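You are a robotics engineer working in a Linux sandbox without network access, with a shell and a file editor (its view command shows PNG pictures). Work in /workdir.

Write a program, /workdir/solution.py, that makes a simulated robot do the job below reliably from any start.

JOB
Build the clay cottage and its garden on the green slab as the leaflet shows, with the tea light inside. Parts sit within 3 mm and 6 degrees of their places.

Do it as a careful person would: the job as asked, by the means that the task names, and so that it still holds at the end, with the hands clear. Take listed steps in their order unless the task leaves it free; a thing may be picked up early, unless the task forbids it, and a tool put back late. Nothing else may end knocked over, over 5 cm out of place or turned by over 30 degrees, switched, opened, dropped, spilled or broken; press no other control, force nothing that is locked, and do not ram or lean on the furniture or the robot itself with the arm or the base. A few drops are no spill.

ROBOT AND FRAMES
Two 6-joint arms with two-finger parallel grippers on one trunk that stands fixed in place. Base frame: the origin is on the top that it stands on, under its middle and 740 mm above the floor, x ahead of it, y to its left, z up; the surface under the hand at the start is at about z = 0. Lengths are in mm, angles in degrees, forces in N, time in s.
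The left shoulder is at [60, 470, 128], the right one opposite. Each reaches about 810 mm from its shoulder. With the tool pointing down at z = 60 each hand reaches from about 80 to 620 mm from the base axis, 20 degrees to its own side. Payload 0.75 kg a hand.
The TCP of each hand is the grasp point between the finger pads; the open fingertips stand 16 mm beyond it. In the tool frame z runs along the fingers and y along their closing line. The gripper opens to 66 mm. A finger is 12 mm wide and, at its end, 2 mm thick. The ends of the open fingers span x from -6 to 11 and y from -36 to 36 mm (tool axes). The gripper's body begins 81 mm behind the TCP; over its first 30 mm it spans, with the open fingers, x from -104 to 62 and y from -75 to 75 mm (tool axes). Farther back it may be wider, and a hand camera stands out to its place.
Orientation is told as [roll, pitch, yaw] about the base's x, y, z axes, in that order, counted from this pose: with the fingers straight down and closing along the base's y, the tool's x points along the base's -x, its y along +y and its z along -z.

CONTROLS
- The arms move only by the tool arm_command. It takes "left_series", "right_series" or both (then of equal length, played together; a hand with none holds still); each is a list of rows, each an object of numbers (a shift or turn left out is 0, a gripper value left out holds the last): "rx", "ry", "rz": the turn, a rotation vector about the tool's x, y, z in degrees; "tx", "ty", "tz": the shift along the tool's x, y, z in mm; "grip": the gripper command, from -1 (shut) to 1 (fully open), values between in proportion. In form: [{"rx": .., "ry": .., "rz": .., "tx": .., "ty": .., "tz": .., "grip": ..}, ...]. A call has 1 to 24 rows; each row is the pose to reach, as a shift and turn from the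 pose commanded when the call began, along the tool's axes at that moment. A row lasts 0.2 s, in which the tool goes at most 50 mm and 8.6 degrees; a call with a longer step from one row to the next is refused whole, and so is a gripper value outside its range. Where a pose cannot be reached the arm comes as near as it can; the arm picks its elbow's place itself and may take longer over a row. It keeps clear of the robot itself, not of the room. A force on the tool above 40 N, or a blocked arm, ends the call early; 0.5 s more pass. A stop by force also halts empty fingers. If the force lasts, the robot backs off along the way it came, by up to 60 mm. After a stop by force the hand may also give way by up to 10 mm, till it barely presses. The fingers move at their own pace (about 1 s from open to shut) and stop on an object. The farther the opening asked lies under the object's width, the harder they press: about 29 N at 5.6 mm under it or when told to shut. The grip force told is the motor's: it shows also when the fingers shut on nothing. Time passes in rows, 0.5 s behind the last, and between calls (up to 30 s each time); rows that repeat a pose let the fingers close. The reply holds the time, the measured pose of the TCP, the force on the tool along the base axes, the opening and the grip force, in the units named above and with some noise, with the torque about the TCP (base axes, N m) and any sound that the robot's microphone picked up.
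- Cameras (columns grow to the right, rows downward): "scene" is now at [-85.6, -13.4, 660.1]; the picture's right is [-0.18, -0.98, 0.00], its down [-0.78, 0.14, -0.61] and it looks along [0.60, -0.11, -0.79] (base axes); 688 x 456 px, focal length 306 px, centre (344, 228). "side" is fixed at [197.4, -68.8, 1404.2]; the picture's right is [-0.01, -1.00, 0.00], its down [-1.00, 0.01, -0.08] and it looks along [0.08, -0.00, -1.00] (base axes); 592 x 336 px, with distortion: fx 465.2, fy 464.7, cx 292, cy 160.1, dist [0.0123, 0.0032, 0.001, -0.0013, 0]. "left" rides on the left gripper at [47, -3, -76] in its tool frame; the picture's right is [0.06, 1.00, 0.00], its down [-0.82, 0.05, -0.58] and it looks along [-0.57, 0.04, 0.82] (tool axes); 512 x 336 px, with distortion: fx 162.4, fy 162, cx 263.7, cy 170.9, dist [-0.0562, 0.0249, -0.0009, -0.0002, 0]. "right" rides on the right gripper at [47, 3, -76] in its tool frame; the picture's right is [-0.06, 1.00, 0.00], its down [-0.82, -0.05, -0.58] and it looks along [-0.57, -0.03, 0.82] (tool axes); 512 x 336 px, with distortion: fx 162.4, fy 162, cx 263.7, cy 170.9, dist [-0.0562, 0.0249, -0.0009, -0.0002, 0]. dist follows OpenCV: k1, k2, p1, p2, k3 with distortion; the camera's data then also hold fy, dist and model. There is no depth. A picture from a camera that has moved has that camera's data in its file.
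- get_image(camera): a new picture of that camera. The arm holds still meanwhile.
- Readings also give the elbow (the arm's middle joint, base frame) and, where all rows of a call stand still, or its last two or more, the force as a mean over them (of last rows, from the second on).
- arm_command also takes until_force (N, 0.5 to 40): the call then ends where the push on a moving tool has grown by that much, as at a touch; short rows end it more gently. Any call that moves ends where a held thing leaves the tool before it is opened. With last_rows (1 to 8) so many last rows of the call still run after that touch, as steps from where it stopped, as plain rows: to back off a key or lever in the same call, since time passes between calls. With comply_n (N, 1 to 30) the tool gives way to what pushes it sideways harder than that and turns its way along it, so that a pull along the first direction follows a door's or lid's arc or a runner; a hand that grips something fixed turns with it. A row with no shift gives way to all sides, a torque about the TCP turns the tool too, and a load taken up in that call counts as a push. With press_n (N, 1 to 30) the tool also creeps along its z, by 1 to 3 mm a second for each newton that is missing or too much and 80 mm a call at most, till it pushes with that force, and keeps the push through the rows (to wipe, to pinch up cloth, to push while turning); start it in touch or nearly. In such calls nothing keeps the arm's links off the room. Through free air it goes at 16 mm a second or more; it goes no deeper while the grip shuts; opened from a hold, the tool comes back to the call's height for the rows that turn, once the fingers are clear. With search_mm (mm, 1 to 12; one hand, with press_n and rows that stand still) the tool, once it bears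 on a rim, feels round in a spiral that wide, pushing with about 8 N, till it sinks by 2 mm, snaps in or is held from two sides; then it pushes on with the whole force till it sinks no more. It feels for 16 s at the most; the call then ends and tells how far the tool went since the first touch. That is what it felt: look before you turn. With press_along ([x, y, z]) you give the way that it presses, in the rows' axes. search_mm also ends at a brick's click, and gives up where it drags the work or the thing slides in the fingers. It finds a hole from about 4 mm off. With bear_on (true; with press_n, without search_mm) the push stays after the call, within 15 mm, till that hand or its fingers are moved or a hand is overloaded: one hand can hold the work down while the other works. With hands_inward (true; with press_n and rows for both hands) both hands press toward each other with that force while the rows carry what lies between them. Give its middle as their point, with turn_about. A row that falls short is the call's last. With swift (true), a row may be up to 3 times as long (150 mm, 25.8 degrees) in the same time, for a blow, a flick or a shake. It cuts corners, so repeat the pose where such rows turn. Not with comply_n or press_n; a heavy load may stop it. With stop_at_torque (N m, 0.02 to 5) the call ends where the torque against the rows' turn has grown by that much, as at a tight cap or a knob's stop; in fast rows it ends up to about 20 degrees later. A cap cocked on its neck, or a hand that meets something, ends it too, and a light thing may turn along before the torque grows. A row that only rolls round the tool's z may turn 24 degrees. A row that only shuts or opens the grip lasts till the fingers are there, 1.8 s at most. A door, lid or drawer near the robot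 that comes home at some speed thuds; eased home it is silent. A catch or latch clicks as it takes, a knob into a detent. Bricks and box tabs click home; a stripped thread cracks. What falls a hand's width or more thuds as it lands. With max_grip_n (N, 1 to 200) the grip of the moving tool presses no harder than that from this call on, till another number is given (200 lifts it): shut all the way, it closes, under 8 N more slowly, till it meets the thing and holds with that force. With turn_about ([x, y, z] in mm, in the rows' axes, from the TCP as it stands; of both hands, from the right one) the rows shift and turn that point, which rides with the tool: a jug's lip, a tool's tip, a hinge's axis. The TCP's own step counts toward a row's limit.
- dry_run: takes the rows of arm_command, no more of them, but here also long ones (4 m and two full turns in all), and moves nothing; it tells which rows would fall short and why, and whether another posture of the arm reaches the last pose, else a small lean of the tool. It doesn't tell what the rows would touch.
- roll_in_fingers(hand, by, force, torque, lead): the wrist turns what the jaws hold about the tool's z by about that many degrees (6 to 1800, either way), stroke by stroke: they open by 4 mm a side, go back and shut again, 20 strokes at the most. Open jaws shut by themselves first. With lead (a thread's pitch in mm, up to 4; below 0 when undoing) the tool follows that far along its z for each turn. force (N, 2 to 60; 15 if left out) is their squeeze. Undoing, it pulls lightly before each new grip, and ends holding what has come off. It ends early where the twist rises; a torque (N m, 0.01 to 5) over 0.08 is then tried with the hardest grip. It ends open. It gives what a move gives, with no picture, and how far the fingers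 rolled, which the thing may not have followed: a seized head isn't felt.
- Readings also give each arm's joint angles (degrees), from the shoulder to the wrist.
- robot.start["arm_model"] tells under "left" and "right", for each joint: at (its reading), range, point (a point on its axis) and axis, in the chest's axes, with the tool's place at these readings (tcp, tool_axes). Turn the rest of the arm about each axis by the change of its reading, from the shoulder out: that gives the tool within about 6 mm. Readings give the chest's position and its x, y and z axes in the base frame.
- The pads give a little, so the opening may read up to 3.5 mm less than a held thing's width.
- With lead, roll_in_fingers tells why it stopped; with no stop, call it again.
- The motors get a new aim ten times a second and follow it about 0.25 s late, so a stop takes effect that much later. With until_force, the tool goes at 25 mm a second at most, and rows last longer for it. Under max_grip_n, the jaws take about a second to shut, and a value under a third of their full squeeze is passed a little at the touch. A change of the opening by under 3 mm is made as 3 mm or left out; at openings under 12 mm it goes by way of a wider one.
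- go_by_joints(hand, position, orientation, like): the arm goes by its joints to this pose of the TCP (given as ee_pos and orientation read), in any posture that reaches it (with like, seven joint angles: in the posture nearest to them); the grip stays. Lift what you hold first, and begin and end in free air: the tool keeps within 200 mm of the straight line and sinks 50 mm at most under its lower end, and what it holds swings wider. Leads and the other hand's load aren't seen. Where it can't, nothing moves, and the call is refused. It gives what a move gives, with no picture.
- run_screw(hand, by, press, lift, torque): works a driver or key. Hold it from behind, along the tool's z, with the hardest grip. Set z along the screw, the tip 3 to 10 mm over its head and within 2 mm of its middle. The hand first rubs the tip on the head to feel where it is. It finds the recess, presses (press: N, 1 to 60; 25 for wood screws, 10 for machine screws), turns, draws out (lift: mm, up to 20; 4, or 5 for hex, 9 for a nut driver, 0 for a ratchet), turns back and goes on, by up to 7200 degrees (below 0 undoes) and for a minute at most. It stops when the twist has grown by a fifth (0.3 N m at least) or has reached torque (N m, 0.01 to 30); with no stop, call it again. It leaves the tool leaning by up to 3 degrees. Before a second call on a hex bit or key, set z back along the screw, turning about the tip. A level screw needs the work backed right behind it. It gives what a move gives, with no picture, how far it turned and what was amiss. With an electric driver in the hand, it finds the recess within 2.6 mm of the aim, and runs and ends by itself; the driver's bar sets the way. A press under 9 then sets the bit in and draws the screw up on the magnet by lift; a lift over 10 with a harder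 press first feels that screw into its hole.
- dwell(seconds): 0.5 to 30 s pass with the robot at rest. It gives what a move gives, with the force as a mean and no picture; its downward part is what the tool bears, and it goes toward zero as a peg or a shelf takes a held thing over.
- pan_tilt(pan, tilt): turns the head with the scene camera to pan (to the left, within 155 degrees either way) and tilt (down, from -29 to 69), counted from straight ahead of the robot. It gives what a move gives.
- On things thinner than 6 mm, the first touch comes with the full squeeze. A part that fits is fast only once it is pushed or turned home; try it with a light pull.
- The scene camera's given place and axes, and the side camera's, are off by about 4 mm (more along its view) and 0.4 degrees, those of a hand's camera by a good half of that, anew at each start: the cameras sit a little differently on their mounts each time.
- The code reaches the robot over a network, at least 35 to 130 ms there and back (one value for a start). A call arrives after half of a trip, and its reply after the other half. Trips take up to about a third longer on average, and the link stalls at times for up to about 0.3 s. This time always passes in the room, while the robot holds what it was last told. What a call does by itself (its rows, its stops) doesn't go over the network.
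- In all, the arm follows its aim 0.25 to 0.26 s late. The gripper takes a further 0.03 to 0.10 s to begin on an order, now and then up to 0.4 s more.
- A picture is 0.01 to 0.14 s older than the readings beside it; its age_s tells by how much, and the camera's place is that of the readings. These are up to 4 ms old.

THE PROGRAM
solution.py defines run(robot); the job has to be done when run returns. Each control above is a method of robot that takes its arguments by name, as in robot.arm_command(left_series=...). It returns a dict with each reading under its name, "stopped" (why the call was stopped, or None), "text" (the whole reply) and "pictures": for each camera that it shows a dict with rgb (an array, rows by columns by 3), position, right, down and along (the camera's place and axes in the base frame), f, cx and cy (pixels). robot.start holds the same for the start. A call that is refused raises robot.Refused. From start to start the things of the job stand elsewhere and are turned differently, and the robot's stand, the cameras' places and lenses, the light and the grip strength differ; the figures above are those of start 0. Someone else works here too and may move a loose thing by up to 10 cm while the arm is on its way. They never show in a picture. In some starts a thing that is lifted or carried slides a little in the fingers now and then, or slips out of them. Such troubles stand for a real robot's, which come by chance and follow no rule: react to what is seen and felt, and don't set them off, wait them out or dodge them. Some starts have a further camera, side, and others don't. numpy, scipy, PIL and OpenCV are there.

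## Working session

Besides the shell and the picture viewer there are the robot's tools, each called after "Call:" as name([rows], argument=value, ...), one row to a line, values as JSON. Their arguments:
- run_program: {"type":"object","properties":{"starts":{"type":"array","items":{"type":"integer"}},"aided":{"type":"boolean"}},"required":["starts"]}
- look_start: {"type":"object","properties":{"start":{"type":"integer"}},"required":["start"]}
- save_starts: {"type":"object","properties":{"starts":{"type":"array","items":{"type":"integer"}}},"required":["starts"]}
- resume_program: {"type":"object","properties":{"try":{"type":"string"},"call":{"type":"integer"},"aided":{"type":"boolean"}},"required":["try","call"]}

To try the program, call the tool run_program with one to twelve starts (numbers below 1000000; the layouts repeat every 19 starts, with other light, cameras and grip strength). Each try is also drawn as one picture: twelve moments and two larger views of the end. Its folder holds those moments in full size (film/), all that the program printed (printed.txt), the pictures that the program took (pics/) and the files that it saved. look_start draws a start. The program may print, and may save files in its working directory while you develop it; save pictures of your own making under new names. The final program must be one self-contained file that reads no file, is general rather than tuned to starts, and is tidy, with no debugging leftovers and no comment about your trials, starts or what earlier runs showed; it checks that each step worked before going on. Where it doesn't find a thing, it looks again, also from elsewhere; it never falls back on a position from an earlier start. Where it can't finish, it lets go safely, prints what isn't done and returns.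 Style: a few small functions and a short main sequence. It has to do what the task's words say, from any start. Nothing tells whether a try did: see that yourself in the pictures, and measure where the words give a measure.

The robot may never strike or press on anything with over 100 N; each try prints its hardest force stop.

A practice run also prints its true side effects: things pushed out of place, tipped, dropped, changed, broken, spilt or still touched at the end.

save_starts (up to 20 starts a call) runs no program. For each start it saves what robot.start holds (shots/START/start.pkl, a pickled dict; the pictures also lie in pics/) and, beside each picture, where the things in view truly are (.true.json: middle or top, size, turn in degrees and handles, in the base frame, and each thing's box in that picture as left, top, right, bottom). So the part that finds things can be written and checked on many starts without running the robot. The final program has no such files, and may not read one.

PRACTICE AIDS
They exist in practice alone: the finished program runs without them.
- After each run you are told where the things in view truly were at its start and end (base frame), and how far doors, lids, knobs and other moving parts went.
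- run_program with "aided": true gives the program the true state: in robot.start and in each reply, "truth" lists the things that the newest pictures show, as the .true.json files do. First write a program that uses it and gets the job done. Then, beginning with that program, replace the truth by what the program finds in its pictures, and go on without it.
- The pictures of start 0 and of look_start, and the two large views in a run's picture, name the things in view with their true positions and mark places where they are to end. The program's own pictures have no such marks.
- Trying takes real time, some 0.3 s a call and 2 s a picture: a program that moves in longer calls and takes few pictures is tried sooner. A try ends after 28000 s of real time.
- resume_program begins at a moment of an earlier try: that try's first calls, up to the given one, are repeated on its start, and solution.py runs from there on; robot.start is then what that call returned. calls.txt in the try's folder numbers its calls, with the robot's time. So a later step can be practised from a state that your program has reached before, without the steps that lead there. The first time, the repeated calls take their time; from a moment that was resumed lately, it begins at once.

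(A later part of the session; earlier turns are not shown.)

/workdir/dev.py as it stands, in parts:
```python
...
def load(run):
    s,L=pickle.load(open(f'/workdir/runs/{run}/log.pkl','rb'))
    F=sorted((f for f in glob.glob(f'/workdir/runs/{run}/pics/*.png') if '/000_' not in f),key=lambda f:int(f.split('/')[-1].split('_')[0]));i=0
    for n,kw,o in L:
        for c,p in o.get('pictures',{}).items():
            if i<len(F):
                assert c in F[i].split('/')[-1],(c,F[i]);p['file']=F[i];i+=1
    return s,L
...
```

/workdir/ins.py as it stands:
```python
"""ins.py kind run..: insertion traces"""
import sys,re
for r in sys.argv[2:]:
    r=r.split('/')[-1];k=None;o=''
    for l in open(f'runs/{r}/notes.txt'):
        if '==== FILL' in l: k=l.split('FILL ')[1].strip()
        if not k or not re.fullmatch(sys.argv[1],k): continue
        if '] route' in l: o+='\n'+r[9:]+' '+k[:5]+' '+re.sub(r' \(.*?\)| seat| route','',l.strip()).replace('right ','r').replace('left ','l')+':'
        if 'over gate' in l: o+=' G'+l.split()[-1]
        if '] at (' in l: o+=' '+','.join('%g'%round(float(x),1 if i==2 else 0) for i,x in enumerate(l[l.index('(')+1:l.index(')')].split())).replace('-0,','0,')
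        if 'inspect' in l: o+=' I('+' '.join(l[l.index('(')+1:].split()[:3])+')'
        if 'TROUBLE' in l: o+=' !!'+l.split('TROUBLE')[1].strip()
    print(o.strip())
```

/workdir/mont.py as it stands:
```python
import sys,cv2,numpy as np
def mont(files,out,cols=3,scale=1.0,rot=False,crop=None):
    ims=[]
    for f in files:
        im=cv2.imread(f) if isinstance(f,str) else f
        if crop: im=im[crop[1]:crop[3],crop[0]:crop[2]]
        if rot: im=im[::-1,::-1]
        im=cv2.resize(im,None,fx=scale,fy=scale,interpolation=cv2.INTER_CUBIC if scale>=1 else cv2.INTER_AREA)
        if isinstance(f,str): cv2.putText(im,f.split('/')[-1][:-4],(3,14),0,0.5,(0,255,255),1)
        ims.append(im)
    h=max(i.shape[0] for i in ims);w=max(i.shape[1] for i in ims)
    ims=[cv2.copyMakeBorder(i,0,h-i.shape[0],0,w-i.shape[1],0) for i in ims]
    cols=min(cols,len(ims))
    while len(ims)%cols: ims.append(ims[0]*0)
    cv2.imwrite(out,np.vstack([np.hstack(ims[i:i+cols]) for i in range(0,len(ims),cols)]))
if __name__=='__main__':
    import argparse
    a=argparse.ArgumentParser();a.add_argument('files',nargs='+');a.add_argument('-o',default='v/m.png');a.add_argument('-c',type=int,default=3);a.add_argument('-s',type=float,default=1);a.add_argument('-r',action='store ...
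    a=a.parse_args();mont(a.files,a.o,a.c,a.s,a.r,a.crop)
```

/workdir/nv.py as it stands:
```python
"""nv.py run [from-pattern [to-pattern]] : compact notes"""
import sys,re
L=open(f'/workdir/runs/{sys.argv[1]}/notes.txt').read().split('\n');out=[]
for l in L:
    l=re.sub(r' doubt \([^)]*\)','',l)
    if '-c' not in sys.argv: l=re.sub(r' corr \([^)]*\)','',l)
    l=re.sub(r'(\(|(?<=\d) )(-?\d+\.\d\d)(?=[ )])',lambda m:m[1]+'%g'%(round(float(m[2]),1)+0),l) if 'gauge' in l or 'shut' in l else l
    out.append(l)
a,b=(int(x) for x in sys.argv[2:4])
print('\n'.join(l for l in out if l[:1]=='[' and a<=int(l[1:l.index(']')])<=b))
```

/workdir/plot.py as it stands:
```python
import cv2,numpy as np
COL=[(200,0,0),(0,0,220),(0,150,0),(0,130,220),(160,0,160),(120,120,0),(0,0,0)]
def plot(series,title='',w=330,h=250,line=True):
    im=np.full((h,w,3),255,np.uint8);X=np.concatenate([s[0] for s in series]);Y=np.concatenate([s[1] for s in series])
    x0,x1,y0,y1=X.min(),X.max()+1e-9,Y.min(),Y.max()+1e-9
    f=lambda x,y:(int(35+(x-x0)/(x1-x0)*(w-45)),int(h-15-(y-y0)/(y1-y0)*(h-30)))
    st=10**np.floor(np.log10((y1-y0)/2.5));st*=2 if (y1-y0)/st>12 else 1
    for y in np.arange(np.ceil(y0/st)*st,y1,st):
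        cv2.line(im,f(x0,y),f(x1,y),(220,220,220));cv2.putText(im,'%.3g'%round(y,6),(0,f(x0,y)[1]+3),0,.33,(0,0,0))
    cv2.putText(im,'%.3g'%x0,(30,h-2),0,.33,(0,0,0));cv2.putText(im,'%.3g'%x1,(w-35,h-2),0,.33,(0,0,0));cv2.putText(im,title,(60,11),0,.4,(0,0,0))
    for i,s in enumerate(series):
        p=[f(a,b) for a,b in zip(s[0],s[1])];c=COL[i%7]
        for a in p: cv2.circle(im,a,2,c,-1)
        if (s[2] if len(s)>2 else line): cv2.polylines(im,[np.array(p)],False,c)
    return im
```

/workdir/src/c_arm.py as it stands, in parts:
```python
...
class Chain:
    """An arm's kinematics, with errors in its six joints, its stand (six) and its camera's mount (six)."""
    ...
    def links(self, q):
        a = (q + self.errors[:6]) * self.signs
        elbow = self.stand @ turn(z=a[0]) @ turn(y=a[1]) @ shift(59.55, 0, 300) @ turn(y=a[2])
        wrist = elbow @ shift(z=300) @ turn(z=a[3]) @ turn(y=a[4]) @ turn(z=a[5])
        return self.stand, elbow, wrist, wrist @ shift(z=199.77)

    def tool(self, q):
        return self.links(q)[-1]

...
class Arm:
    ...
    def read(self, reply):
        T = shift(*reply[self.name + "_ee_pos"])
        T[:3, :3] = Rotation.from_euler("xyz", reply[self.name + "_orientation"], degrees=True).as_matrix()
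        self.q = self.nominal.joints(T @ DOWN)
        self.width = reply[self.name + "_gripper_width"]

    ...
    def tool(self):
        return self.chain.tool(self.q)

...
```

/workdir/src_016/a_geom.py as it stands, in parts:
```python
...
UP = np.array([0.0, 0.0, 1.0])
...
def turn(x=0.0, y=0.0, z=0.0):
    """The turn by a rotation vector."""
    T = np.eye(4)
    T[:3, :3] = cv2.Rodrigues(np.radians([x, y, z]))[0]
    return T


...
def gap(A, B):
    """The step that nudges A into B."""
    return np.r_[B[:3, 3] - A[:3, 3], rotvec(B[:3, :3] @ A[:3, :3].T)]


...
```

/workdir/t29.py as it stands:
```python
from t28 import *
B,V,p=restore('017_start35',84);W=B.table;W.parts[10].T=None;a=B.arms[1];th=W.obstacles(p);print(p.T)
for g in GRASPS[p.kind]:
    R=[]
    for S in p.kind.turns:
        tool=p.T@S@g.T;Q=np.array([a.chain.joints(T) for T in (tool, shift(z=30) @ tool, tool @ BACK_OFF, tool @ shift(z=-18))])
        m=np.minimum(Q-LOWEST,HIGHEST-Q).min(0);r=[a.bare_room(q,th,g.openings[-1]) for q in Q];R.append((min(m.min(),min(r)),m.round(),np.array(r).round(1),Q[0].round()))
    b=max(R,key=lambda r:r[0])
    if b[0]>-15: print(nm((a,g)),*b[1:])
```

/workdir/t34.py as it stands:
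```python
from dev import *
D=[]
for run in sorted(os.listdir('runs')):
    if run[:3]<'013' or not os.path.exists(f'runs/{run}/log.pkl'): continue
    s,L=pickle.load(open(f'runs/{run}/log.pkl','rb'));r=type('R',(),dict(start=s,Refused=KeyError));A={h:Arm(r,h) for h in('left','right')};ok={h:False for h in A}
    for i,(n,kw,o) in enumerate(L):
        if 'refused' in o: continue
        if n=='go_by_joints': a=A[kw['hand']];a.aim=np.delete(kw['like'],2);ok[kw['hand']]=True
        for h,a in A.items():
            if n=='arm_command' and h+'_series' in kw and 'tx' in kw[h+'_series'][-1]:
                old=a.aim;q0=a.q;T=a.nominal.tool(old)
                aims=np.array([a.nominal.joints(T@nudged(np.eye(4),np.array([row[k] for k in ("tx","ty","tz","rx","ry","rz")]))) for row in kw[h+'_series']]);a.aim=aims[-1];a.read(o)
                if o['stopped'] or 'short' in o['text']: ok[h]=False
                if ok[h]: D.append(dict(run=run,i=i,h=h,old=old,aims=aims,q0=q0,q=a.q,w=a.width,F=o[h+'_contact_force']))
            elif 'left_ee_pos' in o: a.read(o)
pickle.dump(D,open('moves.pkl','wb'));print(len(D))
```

```bash
cd /workdir && cat mock.py; python ins.py '.*' 017_start22 017_start23 017_start28 | cut -c1-260
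```

```text
"""offline stand-in for the robot: python mock.py layout[:first[:last]]"""
import glob,sys,os,json,pickle,time
for _f in sorted(glob.glob('/workdir/src/*.py'))+['/workdir/harness.py']: exec(compile(open(_f).read(),_f,'exec'))
_d=open('/workdir/dev.py').read();exec(_d[_d.index('NAMES='):_d.index('import os')])
RGB={'lawn':(120,175,85),'leaf':(58,100,58),'blue':(50,95,160),'red':(175,65,50),'brown':(95,62,40),'white':(235,232,228),'cream':(225,212,185),'pine':(240,205,150),'pine or cream':(240,205,150),'flame':(240,180,80),'wood':(160,128,88)}
class Mock:
    class Refused(Exception): pass
    def __init__(s,n):
        s.rng=np.random.default_rng(n);s.start=Fake(n).start;s.A={h:Arm(s,h) for h in('left','right')};s.th=shot_truth(n);s.head=(-8,57)
        for k,c,x in((CHIMNEY,1,(530,-330,9)),(LIGHT,1,(150,-100,0)),(TOADSTOOL,3,(170,-300,0))):
            if sum(t.kind is k for t in s.th)<c: s.th.append(Thing(k,shift(*x)));s.th[-1].tilt=0
        for u in s.th:
            if u.tilt>10: u.T=shift(*u.middle)@turn(z=heading(u.T[:,0]))@turn(x=u.tilt)@shift(*-u.solid.middle)
        for a in s.A.values(): a.chain=Chain(a.chain.side,s.rng.normal(size=18)*np.repeat([.6,2,1,.1,2,.2],3));a.cmd=a.nominal.tool(a.q);a.off=np.zeros(6)
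        s.W=Table()
        for t in s.W.stands+s.W.parts[5:7]: t.true=[u for u in s.th if u.kind is t.kind][0]
    def seats(s):
        for t in s.W.stands+s.W.parts[5:7]: t.T=t.true.T
        return sum(s.W.steps,[])+s.W.rests
    def reply(s):
        o=dict(stopped=None,text='',pictures={})
        for h,a in s.A.items():
            T=a.nominal.tool(a.q);o[h+'_ee_pos']=T[:3,3].round(1).tolist();o[h+'_orientation']=Rotation.from_matrix((T@DOWN)[:3,:3]).as_euler('xyz',degrees=True).round(1).tolist();o[h+'_gripper_width']=a.width;o[h+'_contact_force']=[0,0,0]
        return o
    def put(s,a,T):
        q=a.nominal.joints(T);a.q=np.clip(a.q,q-FRICTION*1.1,q+FRICTION*1.1)
        if a.held:
            for seat in s.seats():
                if seat.kind is a.held.kind:
                    d=(a.tool@a.hold)[:3,3]-seat.T[:3,3];r=np.hypot(*d[:2]);was=a.held.T[2,3]-seat.T[2,3];floor=seat.gates[-1] if r>1 and was>seat.gates[-1]-.5 else 0
                    if r<8 and d[2]<floor and was>floor-3: a.q=a.chain.joints(shift(z=floor-d[2])@a.tool)
            a.held.T=a.tool@a.hold
        for t in s.th:
            if t is not a.held and clearance(a.balls(a.q),[t])<-1.5: note('MOCK HIT',a.name,t.kind.name,float(clearance(a.balls(a.q),[t])))
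    def arm_command(s,left_series=None,right_series=None,**kw):
        a=s.A['left' if left_series else 'right'];rows=left_series or right_series;T0=a.cmd;assert len(rows)<=24
        if 'tx' in rows[0]: a.off=s.rng.normal(size=6)*[.5,.5,.5,.1,.1,.1]+[0,0,-4,0,0,0]
        for r in rows:
            T=T0@nudged(np.eye(4),np.array([r.get(k,0.) for k in('tx','ty','tz','rx','ry','rz')]));d,an=apart(a.cmd,T)
            assert d<=50 and an<=8.6,(d,an);a.cmd=T;s.put(a,nudged(T,a.off))
            if 'grip' in r:
                w=33*(r['grip']+1)
                if w<1 and not a.held:
                    tip=apply(a.tool,FINGERTIP);t=min((t for t in s.th if t.kind in GRASPS),key=lambda t:clearance(np.r_[tip,0][None],[t],99)+np.linalg.norm(t.middle-tip)/100)
                    if t.solid.distance(apply(inv(t.T),tip)[None],np.zeros(1),9)<1:
                        g,S=min(itertools.product(GRASPS[t.kind],t.kind.turns),key=lambda x:sum(apart(t.T@x[1]@x[0].T,a.tool)));a.held=t;a.hold=inv(a.tool)@t.T;a.hold=shift(y=-(a.hold@S@g.T)[1,3])@a.hold;a.w0=g.width-1.5
                if a.held and w>a.w0+2:
                    t=a.held;a.held=None
                    for seat in s.seats():
                        if seat.kind is t.kind and apart(seat.T,t.T)[0]<4: t.T=t.twin(seat.T)
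                a.width=a.w0 if a.held else w
        return s.reply()
    def go_by_joints(s,hand,position,orientation,like):
        a=s.A[hand];a.cmd=a.nominal.tool(np.delete(like,2));s.put(a,a.cmd);return s.reply()
    def dwell(s,seconds): return s.reply()
    def pan_tilt(s,pan,tilt): s.head=pan,tilt;return s.reply()
    def get_image(s,camera):
        p=dict(s.start['pictures'][camera])
        if camera=='scene': T=shift(*p['position'])@turn(z=s.head[0]-90)@turn(x=-90-s.head[1]);true=nudged(T,np.array([3,-2,3,.3,-.2,.3]))
        else: a=s.A[camera];T=a.nominal.tool(a.q)@a.mount;true=a.tool@a.lens
        p.update(position=T[:3,3].round(1),right=T[:3,0],down=T[:3,1],along=T[:3,2]);p['rgb']=s.render(p,true,camera);return dict(stopped=None,text='',pictures={camera:p})
    RAYS={}
    def render(s,p,T,cam,k=2):
        v=View(p,T);w,h=v.size*k
        if cam not in s.RAYS:
            u=(np.stack(np.meshgrid(range(w),range(h)),-1).reshape(-1,1,2)+.5)/k-.5;K=np.array([[v.focal[0],0,v.centre[0]],[0,v.focal[1],v.centre[1]],[0,0,1]])
            s.RAYS[cam]=np.dstack([cv2.undistortPointsIter(u,K,v.distortion,None,None,(1,30,0)).reshape(h,w,2),np.ones((h,w))]).astype(np.float32)
        R=s.RAYS[cam];im=np.zeros((h,w,3),np.float32)+np.float32(RGB['wood']);Z=np.full((h,w),1e9,np.float32)
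        for t in s.th:
            if t.kind is BOARD: continue
            M=inv(T)@t.T
            for (loops,c),n in zip(t.kind.faces,t.solid.normals):
                nl=M[:3,:3]@n;d=nl@apply(M,loops[0][0])
                if d>=0: continue
                P=[apply(M,np.vstack([np.linspace(a,b,int(np.linalg.norm(b-a)/10)+1,endpoint=False) for a,b in zip(l,np.roll(l,-1,0))]) if np.ptp(l,axis=0).max()>15 else l) for l in loops]
                P=[(v.pixels(l[l[:,2]>15])+.5)*k-.5 for l in P if (l[:,2]>15).sum()>2]
                if not P: continue
                lo=np.maximum(P[0].min(0).astype(int)-1,0);hi=np.minimum(P[0].max(0).astype(int)+2,(w,h))
                if (hi<=lo).any(): continue
                m=np.zeros((hi-lo)[::-1]*3,np.uint8);cv2.fillPoly(m,[(((l-lo)*3+1)*16).round().astype(np.int32) for l in P],1,8,4);sl=np.s_[lo[1]:hi[1],lo[0]:hi[0]]
                z=d/np.minimum(R[sl]@nl.astype(np.float32),-1e-6);ok=(m[1::3,1::3]>0)&(z<Z[sl]);Z[sl][ok]=z[ok];im[sl][ok]=np.array(RGB[c])*(.72+.3*(t.T[:3,:3]@n)@[-.35,.25,.9])
        im=cv2.GaussianBlur(cv2.resize(im,None,fx=1/k,fy=1/k,interpolation=cv2.INTER_AREA),(0,0),.6)
        return (im+s.rng.normal(size=im.shape)*1.5).clip(0,255).astype(np.uint8)
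if __name__=='__main__':
    n=int(sys.argv[1]);os.makedirs(f'/workdir/mock/{n}',exist_ok=True);os.chdir(f'/workdir/mock/{n}');m=Mock(n);run(m)
    print(n,_TXT[-1],'unfilled:',[seat.kind.name for seat in m.seats()[:14] if not any(t.kind is seat.kind and apart(t.T,seat.T)[0]<2 for t in m.th)],'hits',sum('MOCK HIT' in l for l in _TXT))
22 tea l [86] l0: G6 1,0,3.6 0,0,1.4 1,0,1 1,0,0.9 I(0.65 -0.21 0.74)
22 door [136] l15: G16 2,-3,17.5 1,0,12.4 G5 0,0,4.7 -1,1,0.4 0,0,0.7 I(-0.03 -0.04 0.61)
22 doorw [192] l15: G49 1,1,48 1,1,43.8 G11 -1,0,6.5 0,0,5.9 0,0,-0 I(-0.12 -0.15 -0.13)
22 back  [249] l15: G11 2,-2,11.8 4,-1,9.5 G11 0,0,6.8 0,0,6.1 0,0,-0.2 I(0.27 -0.79 -0.16)
22 gable [305] l15: G51 -1,1,43.4 -1,1,43.1 G20 -1,0,15.1 -1,0,15.1 0,0,2.6 0,0,0.2 I(0.01 0.75 -0.11)
22 gable [357] l15: G51 -1,2,49.8 -1,0,45.4 G20 0,0,15.1 -1,0,14.8 1,1,-0.2 I(1.1 0.8 -0.5)
22 roof [413] r15 l15: I(1.2 0.8 0.7)
22 roof [443] l15: G40 -1,0,36.2 -1,0,35.9 G6 0,0,1.7 0,0,1.3 0,0,0 I(0.05 -0.18 -0.25)
22 chimn [502] r30: G12 1,0,4.8 0,-1,4.8 0,0,0.1 I(-0.1 -0.4 -0.2)
22 trunk [547] r30: G14 0,-1,14.2 1,-3,13.3 G14 0,-1,15.7 2,-2,13.9 G14 0,1,8.4 0,0,7.6 1,0,4 1,0,1.8 1,0,-0.2 I(0.77 -0.17 -0.62) !!the crown is not where it was seen
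22 crown [629] r40: G14 0,0,15.7 2,-1,15.4 G14 4,-1,15.8 1,-2,15 G14 3,-2,15.4 2,-3,14.6 G14 3,-1,15.3 0,-1,3 0,0,2.8 1,-1,1 1,-1,1.1 I(1.7 4.1 -0.1)
22 crown [717] r40: G14 3,1,15.7 -1,0,11.7 G14 2,-1,15.5 0,-1,14.8 G14 2,-1,15.5 -2,0,5.8 1,0,4.4 2,0,3.6 2,0,0.2 I(-0.7 5 -1.7)
22 crown [795] r40: G14 1,-1,15.3 3,0,14.9 G14 1,-1,15.2 1,-2,14.4 G14 2,-1,15.2 0,1,14.6 G14 3,-2,15.2 2,-4,14.5 G14 2,0,15.1 0,0,14.6 !!the crown doesn't go in
22 crown [873] r47: G14 1,-2,15.2 1,-1,14.3 G14 2,-3,14.8 0,-3,14.1 G14 2,-2,15.2 2,-2,14.4 G14 4,-3,14.7 2,-3,13.6 G14 4,-1,12 6,-2,9.3 -1,-3,10.1 2,-2,0.6 I(3.8 0 0.2)
22 crown [963] r50: G14 0,0,12.4 2,-1,8.3 0,-1,0.9 I(1.8 0.4 -0.4)
22 fence [1010] r0: G12 0,0,11.1 -1,0,6.3 0,0,0.2 I(-0.2 -0.01 -0.33)
22 toads [1058] r-60 > l120 > r15: G12 1,-1,12 2,-2,11.8 G12 1,1,7.6 1,0,7.2 2,0,-0.3 I(0.4 0.29 -0.35)
22 toads [1154] r15: G12 0,1,11.6 2,-1,11.7 G12 0,1,7.9 2,0,7 1,0,1.1 2,0,-0.6 I(0.2 0 -1)
22 toads [1209] r15: G12 -1,0,10.2 0,-1,8.6 0,0,0.3 I(-0.2 0.5 -0.4)
23 tea l [85] r0: G6 2,2,6.8 0,0,1.6 0,0,0.9 I(0.14 0.05 0.48)
23 door [132] l15: G16 0,0,7.8 1,0,8 G5 0,0,0.2 -1,0,0.9 0,0,0.5 I(-0.12 0.22 0.4)
23 back  [183] l15: G11 0,1,9.2 1,0,5.5 0,0,-0.3 I(0.5 0.48 -0.23)
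23 doorw [234] l15: G49 1,-2,46.1 -1,-2,46.7 G49 -1,0,44.4 -2,0,44.7 G11 1,0,7.3 0,0,7.6 0,0,0.3 I(-0.27 -0.39 -0.15)
23 gable [299] l60: G51 1,1,41 1,2,41.6 G20 -2,-1,19.2 1,1,16.6 -1,0,1.9 0,-1,-0.1 I(-0.5 -0.86 -0.35)
23 gable [362] l15: G51 1,0,46.2 1,0,46.7 G20 0,0,16.7 0,1,12.5 0,-1,-0.5 I(0.35 -0.74 -0.52)
23 roof [415] r15: G40 2,-1,37.7 2,3,30.9 G6 1,-1,5.2 0,0,2 1,1,-0.2 I(0.64 0.62 -0.46)
23 chimn [476] r30: G12 1,0,12.8 0,0,6.7 0,0,2.5 0,0,0.3 I(-0.19 -0.58 0.26)
23 trunk [526] r30: G14 0,3,13.8 0,0,10.2 0,0,0.5 I(0.07 0.44 -0.29)
23 crown [574] r40: G14 0,0,13.9 1,2,14 G14 2,1,13.7 0,0,7.7 1,0,4 2,0,1.3 3,0,0.6 I(-0.8 -1 0)
23 fence [635] r40 > l50: G12 1,3,11.7 2,2,12.1 G12 0,1,10.6 0,0,3.2 0,1,-0.4 I(0.56 0.53 -0.04)
23 toads [712] r40 l15: G12 0,-3,11.9 0,1,5.3 0,0,1.1 0,0,-0.5 I(0.41 -0.35 -0.39)
23 toads [766] l30: G12 3,3,11 3,4,11.1 G12 0,1,9.9 2,1,4.5 2,0,0.4 I(0.15 -0.38 -0.93)
23 toads [823] r40: G12 -1,-2,14.4 0,1,10.4 G12 0,-1,10.1 0,0,1.7 0,0,-0.4 I(0.06 0.01 -0.3)
23 toads [885] r30: !!the right arm was stopped: None
23 toads [907] r-15: G12 0,0,9.3 1,3,14.8 G12 0,1,6.8 0,1,6.7 1,1,-0.4 I(0.3 1 -0.4) !!the chimney is not where it was seen
23 chimn [1000] r160 > l15: !!the chimney has moved !!the chimney is not where it was seen !!the chimney is not where it was seen !!the chimney is not where it was seen !!the chimney is not where it was seen !!the chimney is not where it was seen !!the chimney
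28 tea l [86] r0: G6 0,0,2.7 1,0,2.4 1,0,0.8 I(1 0.1 0.6)
28 door [135] r30: G16 0,-3,17.1 1,-3,17 G16 0,0,10.8 2,0,10.2 G5 -1,0,3.7 0,0,0.6 0,0,0.7 I(0.37 -0.29 0.42)
28 back  [202] l30: G11 1,1,10.8 0,0,7.4 0,0,2.7 0,0,0.1 I(0.13 0.19 -0.14)
28 doorw [255] l30: G49 -1,2,45.5 -1,2,45.4 G11 -1,0,10.9 -2,1,10.4 G11 -1,0,8.9 0,0,2.8 0,0,0.8 I(-0.26 -0.51 -0.15)
28 gable [324] r50: G51 0,0,47.5 0,0,46.9 G20 2,0,18.3 2,0,17.7 G20 1,0,16 1,0,16.2 1,1,0.3 I(0.63 0.79 -0.15)
28 gable [393] r40: G51 0,0,47.2 0,0,47.5 G20 0,0,15 0,0,15.5 1,0,-0.1 I(0.74 -0.25 -0.27)
28 roof [444] r15: G40 -1,-1,36.4 0,-3,35.9 G6 2,1,4.3 2,-1,1.5 1,0,-0.1 I(1.1 -0.6 -0.1)
28 chimn [504] r15: G12 -1,0,10.3 0,0,2.6 0,-1,0.6 I(-0.16 -0.83 0.31)
28 trunk [549] r30: G14 0,0,9.5 0,0,9.5 0,0,-0.1 I(0.11 -0.02 -0.11)
28 crown [594] r30: G14 1,0,8.2 2,-1,9.2 1,0,-0.3 I(1.4 -0.5 -0.3)
28 fence [636] r50 > l40: G12 1,0,10.3 1,0,5.9 0,0,2.2 1,0,-0.2 I(0.76 -0.1 -0.1)
28 toads [706] l30: G12 0,1,8.3 0,0,8.5 1,0,-0.4 I(0.9 0.9 -0.3)
28 toads [752] r-120 > l-15: G12 1,-1,15.4 -2,-3,12.6 G12 0,0,0.5 1,1,0 1,1,-0.8 I(0.8 1 -0.6)
28 toads [825] r-30: G12 1,1,10.1 0,1,10.6 G12 0,0,8.5 0,0,8.3 0,0,1.2 0,1,-0.5 I(-0.14 0.45 -0.22)
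```

```bash
cd /workdir && cat > t36.py <<'E'
from dev import *
D=[d for d in pickle.load(open('moves.pkl','rb')) if abs(d['aims'][-1]-d['q']).max()<5];C=Chain(1)
def model(q):
    s,e,w,t=C.links(q);r=turn(z=q[0])[:3,0];l=np.array([(e[:3,3]-s[:3,3])@r,(w[:3,3]-e[:3,3])@r,(t[:3,3]-w[:3,3])@r])/300
    a4=e[:3,2];a5=(e@turn(z=q[3]))[:3,1];m=np.cross(t[:3,2],-UP)*.15
    tau=np.array([0,l@[.85,.56,.22],l@[0,.5,.2],m@a4,m@a5,0]);return tau,np.array([.12,.22,.17,.22,.18,.19])+.57*abs(tau)
for d in D:
    tau,f=model(d['q']);a=np.vstack([d['old'],d['aims']]);dq=d['q']-d['q0'];s=np.sign(dq);tail=np.diff(a[-5:],axis=0)
    d['ok']=(abs(dq)>.25)&(tail*s>=-1e-6).all(0)&(len(a)<21);d['res']=d['q']-(a[-1]+tau-s*f);d['s']=s
for nm,sel in (('short',lambda d:len(d['aims'])<=4),('mid',lambda d:4<len(d['aims'])<=10),('long',lambda d:len(d['aims'])>10)):
    E=[d for d in D if sel(d)]
    print(nm,'mean',np.array([np.mean([d['res'][j] for d in E if d['ok'][j]]) for j in range(6)]),'along',np.array([np.mean([d['res'][j]*d['s'][j] for d in E if d['ok'][j]]) for j in range(6)]),'std',np.array([np.std([d['res'][j] for d in E if d['ok'][j]]) for j in range(6)]))
    G=np.array([gap(Chain(1 if d['h']=='right' else -1).tool(d['q']-d['res']),Chain(1 if d['h']=='right' else -1).tool(d['q'])) for d in E if d['ok'].all()]);print('  cart',len(G),np.median(G,0),1.48*np.median(abs(G-np.median(G,0)),0))
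for j in range(6):
    P=np.array([(a['res'][j],b['res'][j]) for a,b in zip(D,D[1:]) if a['h']==b['h'] and b['i']==a['i']+1 and a['ok'][j] and b['ok'][j] and len(b['aims'])<6]);print(j,len(P),np.corrcoef(P.T)[0,1].round(2))
E
python t36.py
```

```text
short mean [-0.    0.06  0.03 -0.03 -0.06 -0.01] along [-0.02  0.06  0.14  0.11  0.07  0.1 ] std [0.18 0.2  0.44 0.26 0.52 0.28]
  cart 109 [-0.06 -0.06 -0.29  0.01  0.02 -0.02] [0.87 0.94 0.98 0.16 0.19 0.15]
mid mean [-0.    0.03 -0.01 -0.04 -0.    0.01] along [-0.    0.02  0.07  0.13  0.01  0.05] std [0.13 0.21 0.42 0.25 0.42 0.26]
  cart 230 [ 0.08  0.05 -0.3  -0.02  0.    0.  ] [0.7  0.8  0.77 0.19 0.2  0.17]
long mean [ 0.01  0.   -0.02 -0.03  0.02  0.02] along [0.01 0.03 0.04 0.06 0.01 0.05] std [0.16 0.22 0.34 0.23 0.24 0.31]
  cart 453 [-0.05  0.06 -0.19  0.02  0.   -0.01] [0.82 0.91 1.01 0.18 0.16 0.15]
0 104 0.39
1 262 0.26
2 373 0.47
3 225 -0.07
4 524 0.84
5 336 0.05
```

```bash
cd /workdir && cat >> t36.py <<'E'
print()
for nm,lo,hi in (('plate',5.5,8),('roof',19.5,21.5),('light',35,38),('crown',43,47),('open',60,70)):
    E=[d for d in D if lo<d['w']<hi and len(d['aims'])>3]
    G=np.array([gap(Chain(1 if d['h']=='right' else -1).tool(d['q']-d['res']),Chain(1 if d['h']=='right' else -1).tool(d['q'])) for d in E if d['ok'][1:3].all()]);print(nm,len(G),np.median(G,0),1.48*np.median(abs(G-np.median(G,0)),0),np.array([np.median([d['res'][j] for d in E if d['ok'][j]]) for j in range(6)]),np.array([np.median([d['res'][j]*d['s'][j] for d in E if d['ok'][j]]) for j in range(6)]))
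for run in sorted({d['run'] for d in D}):
    E=[d for d in D if d['run']==run]
    G=np.array([gap(Chain(1 if d['h']=='right' else -1).tool(d['q']-d['res']),Chain(1 if d['h']=='right' else -1).tool(d['q'])) for d in E if d['ok'].all()])
    if len(G)>10: print(run,len(G),np.median(G,0),1.48*np.median(abs(G-np.median(G,0)),0))
E
python t36.py | tail -18
```

```text
crown 117 [ 0.13  0.05 -0.52 -0.06 -0.03  0.  ] [0.85 1.   1.82 0.24 0.2  0.2 ] [ 0.    0.07 -0.08 -0.02  0.02  0.01] [0.   0.   0.04 0.1  0.04 0.  ]
open 608 [-0.01  0.02 -0.12  0.01 -0.02  0.  ] [0.86 0.92 0.97 0.18 0.17 0.17] [ 0.01  0.01 -0.02 -0.04  0.01  0.01] [0.   0.04 0.05 0.04 0.01 0.03]
013_start1 41 [-0.1  -0.07 -0.37  0.01  0.01  0.03] [0.65 0.94 0.78 0.17 0.21 0.14]
013_start5 30 [-0.29  0.15  0.13  0.01 -0.01  0.03] [0.93 1.07 0.9  0.19 0.16 0.13]
013_start6 84 [ 0.02  0.06 -0.15  0.03  0.03 -0.03] [0.78 1.03 0.83 0.18 0.17 0.19]
013_start7 97 [ 0.07  0.2  -0.2   0.    0.02 -0.03] [0.68 0.9  1.03 0.17 0.19 0.13]
014_start0 18 [ 0.26  0.55 -0.27  0.02 -0.04 -0.04] [1.17 0.71 1.43 0.18 0.1  0.05]
014_start1 15 [-0.28 -0.26 -0.34 -0.04  0.03  0.03] [0.69 0.67 0.72 0.24 0.22 0.18]
014_start13 24 [ 0.43  0.07 -0.39 -0.07 -0.08  0.03] [0.57 0.88 0.85 0.17 0.16 0.11]
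014_start5 19 [-0.05 -0.02  0.27  0.02  0.   -0.04] [0.49 1.03 1.19 0.09 0.17 0.15]
015_start0 22 [ 0.27  0.1  -0.06  0.06 -0.05  0.01] [0.76 0.76 1.47 0.2  0.12 0.1 ]
015_start1 16 [-0.14  0.18 -0.41 -0.01 -0.01 -0.06] [0.77 0.64 0.54 0.23 0.16 0.12]
015_start13 28 [-0.05  0.16 -0.33 -0.01  0.    0.  ] [0.59 1.01 1.12 0.22 0.2  0.12]
015_start5 27 [-0.39  0.61  0.45  0.01 -0.01 -0.  ] [0.89 0.69 1.11 0.17 0.11 0.15]
017_start22 112 [ 0.05 -0.17 -0.3  -0.03 -0.02 -0.02] [0.82 0.9  0.95 0.21 0.17 0.15]
017_start23 106 [-0.05  0.12 -0.24  0.04  0.03 -0.01] [0.97 0.8  0.9  0.18 0.15 0.17]
017_start28 91 [-0.   -0.06 -0.3   0.01 -0.03 -0.01] [0.8  0.72 0.99 0.15 0.24 0.19]
017_start35 62 [-0.09  0.08 -0.53  0.06  0.06 -0.04] [0.63 0.72 0.94 0.14 0.13 0.14]
numpy/_core/fromnumeric.py:3860: RuntimeWarning: Mean of empty slice.
  return _methods._mean(a, axis=axis, dtype=dtype,
numpy/_core/_methods.py:144: RuntimeWarning: invalid value encountered in scalar divide
  ret = ret.dtype.type(ret / rcount)
```

```bash
cd /workdir && python t36.py 2>/dev/null | grep -E "^(plate|roof|light)"; grep -n "trust" src/*.py | cut -c1-150
```

```text
plate 173 [ 0.07  0.33 -0.82  0.15  0.01  0.  ] [0.93 1.07 1.35 0.22 0.19 0.22] [ 0.02  0.08  0.05 -0.13  0.02  0.06] [0.03 0.05 0.09 0.16 0.03 0.08]
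roof 0 nan nan [nan nan nan nan nan nan] [nan nan nan nan nan nan]
light 35 [ 0.41  0.   -0.08  0.   -0.02 -0.06] [0.85 0.87 1.09 0.21 0.27 0.21] [-0.01  0.03  0.04  0.03  0.04  0.01] [ 0.01  0.05  0.06  0.05 -0.04  0.04]
src/c_arm.py:147:    def play(self, postures, trust):
src/c_arm.py:150:        last = self.target + trust * (self.q - self.target)
src/c_arm.py:158:    def follow(self, path, pace=1.0, trust=1.0):
src/c_arm.py:160:        starts = [self.target + trust * (self.q - self.target)] + path
src/c_arm.py:168:        self.play(np.stack([np.interp(marks, along, column) for column in knots.T], 1), trust)
src/c_arm.py:176:    def glide(self, T, pace=0.3, trust=1.0):
src/c_arm.py:177:        path = self.line(self.chain.tool(self.target + trust * (self.q - self.target)), T)
src/c_arm.py:180:        self.follow(path, pace, trust)
src/i_work.py:47:        arm.glide(arm.tool @ BACK_OFF, trust=0)
src/i_work.py:50:        arm.glide(arm.raised(arm.tool, rise), 0.15, trust=0)
```

```bash
cd /workdir && sed -i "s/F=o\[h+'_contact_force'\])/F=o[h+'_contact_force'],M=o[h+'_ft_torque'])/" t34.py && python t34.py && cat > t37.py <<'E'
exec(open('t36.py').read().split("for nm,sel")[0])
def jac(c,q):
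    T=c.tool(q);J=np.array([gap(T,c.tool(q+.01*e)) for e in np.eye(6)]).T/.01
    return J
for d in D:
    c=Chain(1 if d['h']=='right' else -1);J=jac(c,d['q']);d['J']=J
    d['tq']=np.degrees(J[:3]).T@d['F']/1000+J[3:].T@d['M'];d['defl']=d['q']-d['aims'][-1];d['tau']=model(d['q'])[0]
for j in range(6):
    X=np.array([(d['defl'][j],d['tau'][j],1) for d in D]);Y=np.array([d['tq'][j] for d in D]);c=np.linalg.lstsq(X,Y,rcond=None)[0]
    X2=np.array([(d['tq'][j],d['tau'][j],1) for d in D]);c2=np.linalg.lstsq(X2,X[:,0],rcond=None)[0]
    print(j,'Nm/deg',c,np.std(Y).round(2),np.std(Y-X@c).round(2),'deg/Nm',c2,np.std(X[:,0]-X2@c2).round(2))
for lo,hi in ((21.5,23.5),(17,19.5)):
    E=[d for d in D if lo<d['w']<hi and len(d['aims'])>8]
    print(np.array([(d['w'],(d['J']@d['res'])[2]) for d in E if d['ok'][1:3].all()]).T)
E
python t37.py
```

```text
4426
0 Nm/deg [0.09 0.   0.03] 0.49 0.49 deg/Nm [ 0.01  0.   -0.  ] 0.19
1 Nm/deg [ 0.47 -0.17 -0.22] 0.85 0.78 deg/Nm [0.34 0.48 0.33] 0.65
2 Nm/deg [ 1.38 -2.36  0.48] 1.17 0.91 deg/Nm [ 0.28  1.13 -0.09] 0.41
3 Nm/deg [0.08 0.35 0.  ] 0.17 0.16 deg/Nm [ 0.16  3.77 -0.01] 0.23
4 Nm/deg [-0.12 -3.82  0.04] 0.84 0.83 deg/Nm [-0.03  1.64  0.01] 0.41
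5 Nm/deg [ 0.01  0.   -0.  ] 0.03 0.03 deg/Nm [0.91 0.   0.01] 0.3
[[21.8  21.8  21.8  21.8  22.6  21.8  22.3  22.3  21.7  21.7  21.7  22.6  21.7  21.7  21.9  21.9  22.7  21.8  21.8  22.7  22.1  22.1  21.8  21.8  22.   21.8  22.   22.   21.8  21.8  21.8  21.8
  22.   22.3  22.3  22.3  22.3  21.6  22.1  21.8  21.8  21.8  21.8  21.8  21.6 ]
 [-3.3  -4.16 -3.7  -3.68 -0.46  0.53  1.69 -1.64 -3.37 -3.44 -4.31  0.78  0.5  -0.35 -0.42  3.   -0.66 -0.32  0.22 -0.42  0.16  1.8  -2.9  -2.91 -0.26 -0.3  -0.89  0.15 -0.72  1.43 -2.38  0.03
  -0.85 -0.15 -0.04  0.74  0.02 -2.15  0.64 -0.6   0.    0.3  -0.35 -2.04 -3.5 ]]
[[17.4  17.8  17.7  19.4  19.4  17.1  17.7  17.4  19.4  17.1  19.4  19.2  19.2  17.4  17.4  17.1 ]
 [-0.15 -0.05 -0.37  0.11 -0.71 -0.3   0.36  0.15 -0.17 -0.61 -1.05 -0.22  1.85  0.25 -0.6  -0.54]]
```

```bash
cd /workdir && cat > t38.py <<'E'
exec(open('t37.py').read().split("for j in range(6)")[0])
E=[d for d in D if 21.5<d['w']<22.2 and len(d['aims'])>8 and (d['J']@d['res'])[2]<-2.5 and d['ok'][1:3].all()]
for j in range(1,5):
    P=np.array([(-d['J'][2,j],d['res'][j]) for d in E if d['ok'][j]]);print('roof',j,len(P),(P[:,0]@P[:,1])/(P[:,0]@P[:,0]))
# blocked downward pushes
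E=[]
for d in D:
    c=Chain(1 if d['h']=='right' else -1);tau,f=model(d['q']);e=d['q']-d['aims'][-1]-tau;ex=np.sign(e)*(abs(e)-f).clip(0);d['ex']=ex
    if (d['J']@ex)[2]>3 and 4<len(d['aims'])<21: E.append(d)
print(len(E))
for j in range(1,5):
    P=np.array([(d['J'][2,j]*(d['J']@d['ex'])[2]/(d['J'][2]**2).sum(),d['ex'][j]) for d in E]);print(j,(P[:,0]@P[:,1])/(P[:,0]@P[:,0]),np.corrcoef(P.T)[0,1])
for d in E[::4]:
    r=turn(z=d['q'][0]*(1 if d['h']=='right' else -1))[:3,:3]
    print(d['run'][4:],d['i'],d['w'],'Jz',d['J'][2,1:5],'ex',d['ex'],'xyz',(d['J']@d['ex'])[:3]@r,'F',np.array(d['F'])@r)
E
python t38.py
```

```text
roof 1 10 0.0319707132298194
roof 2 10 0.017994745706002326
roof 3 7 0.14018537831749153
roof 4 9 0.07364368430486506
27
1 0.9150151479773568 0.5288945191380724
2 1.3348016213889584 -0.045575547724070894
3 0.3756813229110868 0.3380312494731804
4 -5.949164990032263 -0.04717895670205386
start6 691 12.6 Jz [-10.86  -5.85  -2.34  -0.35] ex [ 0.19 -0.52  0.1  -0.   -0.   -0.  ] xyz [0.67 2.07 5.06] F [-0.36  0.63  1.9 ]
start6 1001 22.3 Jz [-10.16  -5.91   1.52  -0.53] ex [ 0.   -0.42  0.15 -0.   -0.17  0.  ] xyz [0.34 0.13 3.41] F [-4.86  0.48  3.1 ]
start7 741 46.4 Jz [-9.55 -5.64  0.28 -0.46] ex [ 0.22  0.   -0.59 -0.01  0.49  0.32] xyz [0.73 2.08 3.11] F [7.58 0.98 2.9 ]
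start13 387 65.9 Jz [-9.94 -6.59 -1.94 -0.29] ex [ 0.   -0.32  0.   -0.03  0.02  0.5 ] xyz [-0.03  0.08  3.2 ] F [-5.66 -0.02  1.2 ]
start22 905 45.8 Jz [-10.92  -6.76   1.7   -0.91] ex [-0.   -0.   -0.44  0.11  0.    0.02] xyz [1.77 0.2  3.15] F [ 4.46 -0.08  7.7 ]
start23 108 36.8 Jz [-9.58 -5.15  0.06  0.03] ex [-0.09  0.   -0.74  0.    0.63 -0.  ] xyz [ 0.93 -0.82  3.82] F [ 1.26 -0.2   3.  ]
start35 199 6.9 Jz [-8.91 -5.61  0.85 -0.53] ex [ 0.   -0.59 -0.    0.    0.16  0.47] xyz [-0.11 -0.08  5.15] F [-6.    0.47  9.6 ]
```

```bash
cd /workdir && cat > t39.py <<'E'
exec(open('t37.py').read().split("for j in range(6)")[0])
rows=[]
for a,b in zip(D,D[1:]):
    if len(b['aims'])==21 and b['i']==a['i']+1 and a['h']==b['h'] and abs(b['q']-b['q0']).max()<4 and abs(b['aims']-b['q']).max()<5:
        r=turn(z=b['q'][0]*(1 if b['h']=='right' else -1))[:3,:3];tau,f=model(b['q']);centre=b['aims'][:16].mean(0)+tau
        m=(b['J']@(b['q']-centre))[:3]@r;m0=(b['J']@(a['q']-centre))[:3]@r
        out=[]
        for w in (1,3,8):
            Cc=b['J'][:3]@np.diag([1,1,1,w,w,w])@b['J'][:3].T;out.append((Cc[:,2]@r/Cc[2,2]*m[2])[:2].round(1))
        if m[2]>3.2: print(b['run'][4:],b['i'],b['w'],'peck',m0.round(1),'wig',m.round(1),'pred',*out)
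E
python t39.py
```

```text
start22 169 7.0 peck [1.8 4.8 9. ] wig [1.5 4.5 5.6] pred [1.9 0.1] [2.1 0.2] [2.5 0.6]
start22 662 45.5 peck [ 3.2 -0.3 10. ] wig [ 2.6 -1.   9.8] pred [2.1 0.1] [2.4 0.3] [3.  0.8]
start22 673 45.5 peck [ 3.3 -1.1  9.6] wig [ 1.8 -0.9  9.6] pred [2.  0.1] [2.3 0.3] [2.9 0.7]
start22 747 46.4 peck [2.2 0.6 9.7] wig [2.3 0.6 9.6] pred [2.1 0.1] [2.3 0.3] [2.9 0.8]
start22 829 45.8 peck [ 1.1 -0.4  8. ] wig [ 2.8 -0.1  7.9] pred [1.7 0.1] [1.9 0.3] [2.4 0.6]
start22 842 45.8 peck [ 1.9 -0.1  4.5] wig [ 1.4 -0.1  4.5] pred [1. 0.] [1.1 0.1] [1.4 0.3]
start22 855 45.8 peck [ 2.3 -1.3  7.7] wig [ 1.8 -1.   7.8] pred [1.7 0.1] [1.9 0.2] [2.4 0.6]
start22 864 45.8 peck [0.7 0.4 6.5] wig [ 1.8 -0.1  6.5] pred [1.4 0.1] [1.6 0.2] [2.  0.5]
start22 894 45.8 peck [ 3.8 -1.5  7.8] wig [ 3.  -0.6  8.1] pred [1.7 0.1] [2.  0.3] [2.5 0.6]
start22 906 45.8 peck [3.3 0.6 7.8] wig [2.1 1.1 7.9] pred [1.7 0.1] [2.  0.2] [2.5 0.5]
start22 916 45.8 peck [ 3.5 -0.3 11. ] wig [ 3.1  0.6 10.8] pred [2.3 0.1] [2.7 0.3] [3.4 0.7]
start22 1122 22.0 peck [ 1.8 -1.7  6.7] wig [ 2.7 -1.1  6.8] pred [ 2.6 -0. ] [ 2.9 -0. ] [ 3.6 -0. ]
start22 1174 21.8 peck [0.4 0.2 4.3] wig [ 1.6 -0.5  4.9] pred [1.4 0. ] [1.6 0. ] [2.1 0.1]
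start23 595 45.2 peck [0.4 0.3 6.9] wig [ 1.4 -0.5  7.1] pred [ 1.2 -0.2] [ 1.4 -0.6] [ 1.7 -1.4]
start23 680 4.9 peck [ 1.4 -0.1  5.6] wig [ 1.7 -1.2  5.5] pred [ 1.9 -0.1] [ 1.9 -0.3] [ 1.8 -0.8]
start23 791 22.3 peck [ 2.4 -0.8  4.8] wig [ 2.7 -0.4  5. ] pred [ 1.9 -0.1] [ 2.1 -0.3] [ 2.4 -0.7]
start28 161 6.7 peck [3.1 0.9 6.7] wig [1.8 0.9 6.9] pred [2.5 0.1] [2.7 0.4] [3.2 1.1]
start28 847 21.8 peck [ 0.6 -0.9  2.7] wig [ 0.8 -0.7  3.5] pred [1.2 0.1] [1.2 0.4] [1.1 1. ]
start35 108 36.6 peck [1.7 0.2 9.2] wig [ 3.1 -0.2  9.4] pred [ 2.6 -0.1] [ 2.6 -0.3] [ 2.4 -0.7]
start35 179 6.9 peck [ 1.5 -0.1  6.5] wig [ 2.3 -1.1  6.6] pred [ 2.1 -0.1] [ 2.3 -0.4] [ 2.8 -1. ]
start35 188 6.9 peck [ 1.1 -0.5  7.3] wig [ 2.3 -0.6  7.2] pred [ 2.3 -0.1] [ 2.6 -0.4] [ 3.1 -1.1]
start35 200 6.9 peck [ 0.5 -0.8  9.5] wig [ 2.8 -2.4  9.4] pred [ 3.  -0.2] [ 3.3 -0.5] [ 4.  -1.4]
start35 210 6.9 peck [ 1.9  0.1 10.1] wig [ 3.1 -0.5  9.8] pred [ 3.2 -0.2] [ 3.5 -0.6] [ 4.3 -1.5]
```

```bash
cd /workdir && grep -h TEXT runs/01[5-7]*/notes.txt | cut -c1-330 | sed 's/^\[[0-9]*\]//' | sort | uniq -c | sort -rn | head -12; python nv.py 017_start23 880 905 | grep -v "stand merit" | cut -c1-300; python t29.py
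```

```text
      1  TEXT stopped in row 2 (right hand): it sank and bears again, or is held from two sides; the commanded pose is now the measured one | the right tool went since the first touch: [8.5, -0.1, -9.0]
      1  TEXT stopped in row 2 (right hand): it sank and bears again, or is held from two sides; the commanded pose is now the measured one | the right tool went since the first touch: [7.0, 0.1, -6.2]
      1  TEXT stopped in row 2 (right hand): it sank and bears again, or is held from two sides; the commanded pose is now the measured one | the right tool went since the first touch: [2.9, -1.8, -5.7]
      1  TEXT stopped in row 2 (right hand): it sank and bears again, or is held from two sides; the commanded pose is now the measured one | the right tool went since the first touch: [1.7, -0.4, -5.7]
      1  TEXT stopped in row 2 (right hand): it sank and bears again, or is held from two sides; the commanded pose is now the measured one | the right tool went since the first touch: [1.5, -0.6, -5.6]
      1  TEXT stopped in row 2 (right hand): it sank and bears again, or is held from two sides; the commanded pose is now the measured one | the right tool went since the first touch: [1.0, -1.1, -12.0]
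      1  TEXT stopped in row 2 (right hand): it sank and bears again, or is held from two sides; the commanded pose is now the measured one | the right tool went since the first touch: [0.7, -0.1, -10.6]
      1  TEXT stopped in row 2 (right hand): it sank and bears again, or is held from two sides; the commanded pose is now the measured one | the right tool went since the first touch: [0.5, -0.1, -10.2]
      1  TEXT stopped in row 2 (right hand): it sank and bears again, or is held from two sides; the commanded pose is now the measured one | the right tool went since the first touch: [0.4, -4.6, -12.1]
      1  TEXT stopped in row 2 (right hand): it sank and bears again, or is held from two sides; the commanded pose is now the measured one | the right tool went since the first touch: [0.2, -0.1, -6.1]
      1  TEXT stopped in row 2 (right hand): it sank and bears again, or is held from two sides; the commanded pose is now the measured one | the right tool went since the first touch: [0.1, 0.4, -10.0]
      1  TEXT stopped in row 2 (right hand): it sank and bears again, or is held from two sides; the commanded pose is now the measured one | the right tool went since the first touch: [0.0, 1.7, -7.3]
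[885] locate toadstool (195.3 -440.3 18.5) 0.16 0.75 from (198.2 -446.6 17.6) #143
[885] route right 30 (0 0 26) seat
[891] recheck (0.53 -0.12 0.16 -0.25 -0.21 -0.32) 0.80 #144
[891] TEXT None | right hand out of reach, approached as far as the arm can: row 5 (row 5: the arm would meet the robot's body; short by 7.0 mm and 0.0 degrees)
[892] TROUBLE the right arm was stopped: None
[899] refresh sl89 ra91 bl89 ba32 do34 ga54 ga41 do45 ro66 tr37 fe54 cr59 te45 ch27 to34 to45 to72 #145
[899] ==== FILL toadstool
[903] TEXT None | right hand out of reach, approached as far as the arm can: row 5 (row 5: the arm would meet the robot's body; short by 8.0 mm and 3.0 degrees)
[[   0.94   -0.02    0.34  559.71]
 [   0.34   -0.02   -0.94 -308.48]
 [   0.03    1.     -0.01    9.71]
 [   0.      0.      0.      1.  ]]
r-100 [ 49.  24.  36. 112.  41.  75.] [-1.3  9.  14.3  9.3] [ 19.  41.  69.  -8.  70. -87.]
r-80 [ 40.  23.  33. 107.  38.  61.] [-0.9  0.1  2.6 -0.6] [  11.   42.   66.   13.   73. -102.]
r85 [ 41.  24.  34. 112.  39.  82.] [-1.8  1.7  5.4  1.1] [12. 41. 67.  8. 72. 81.]
r100 [ 48.  24.  36. 112.  41.  71.] [-0.1  8.5 13.7  8.6] [18. 41. 68. -8. 70. 92.]
r120 [57. 22. 35. 91. 37. 54.] [-3.1 11.  18.5  7.3] [ 27.  43.  68. -29.  75. 109.]
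r140 [63. 15. 31. 73. 28. 44.] [-7.2  7.  13.8  2.7] [ 33.  50.  65. -47.  84. 119.]
r-120 [58. 21. 35. 91. 37. 90.] [-3.1 11.2 18.7  7.1] [ 28.  44.  68. -29.  75. -70.]
```

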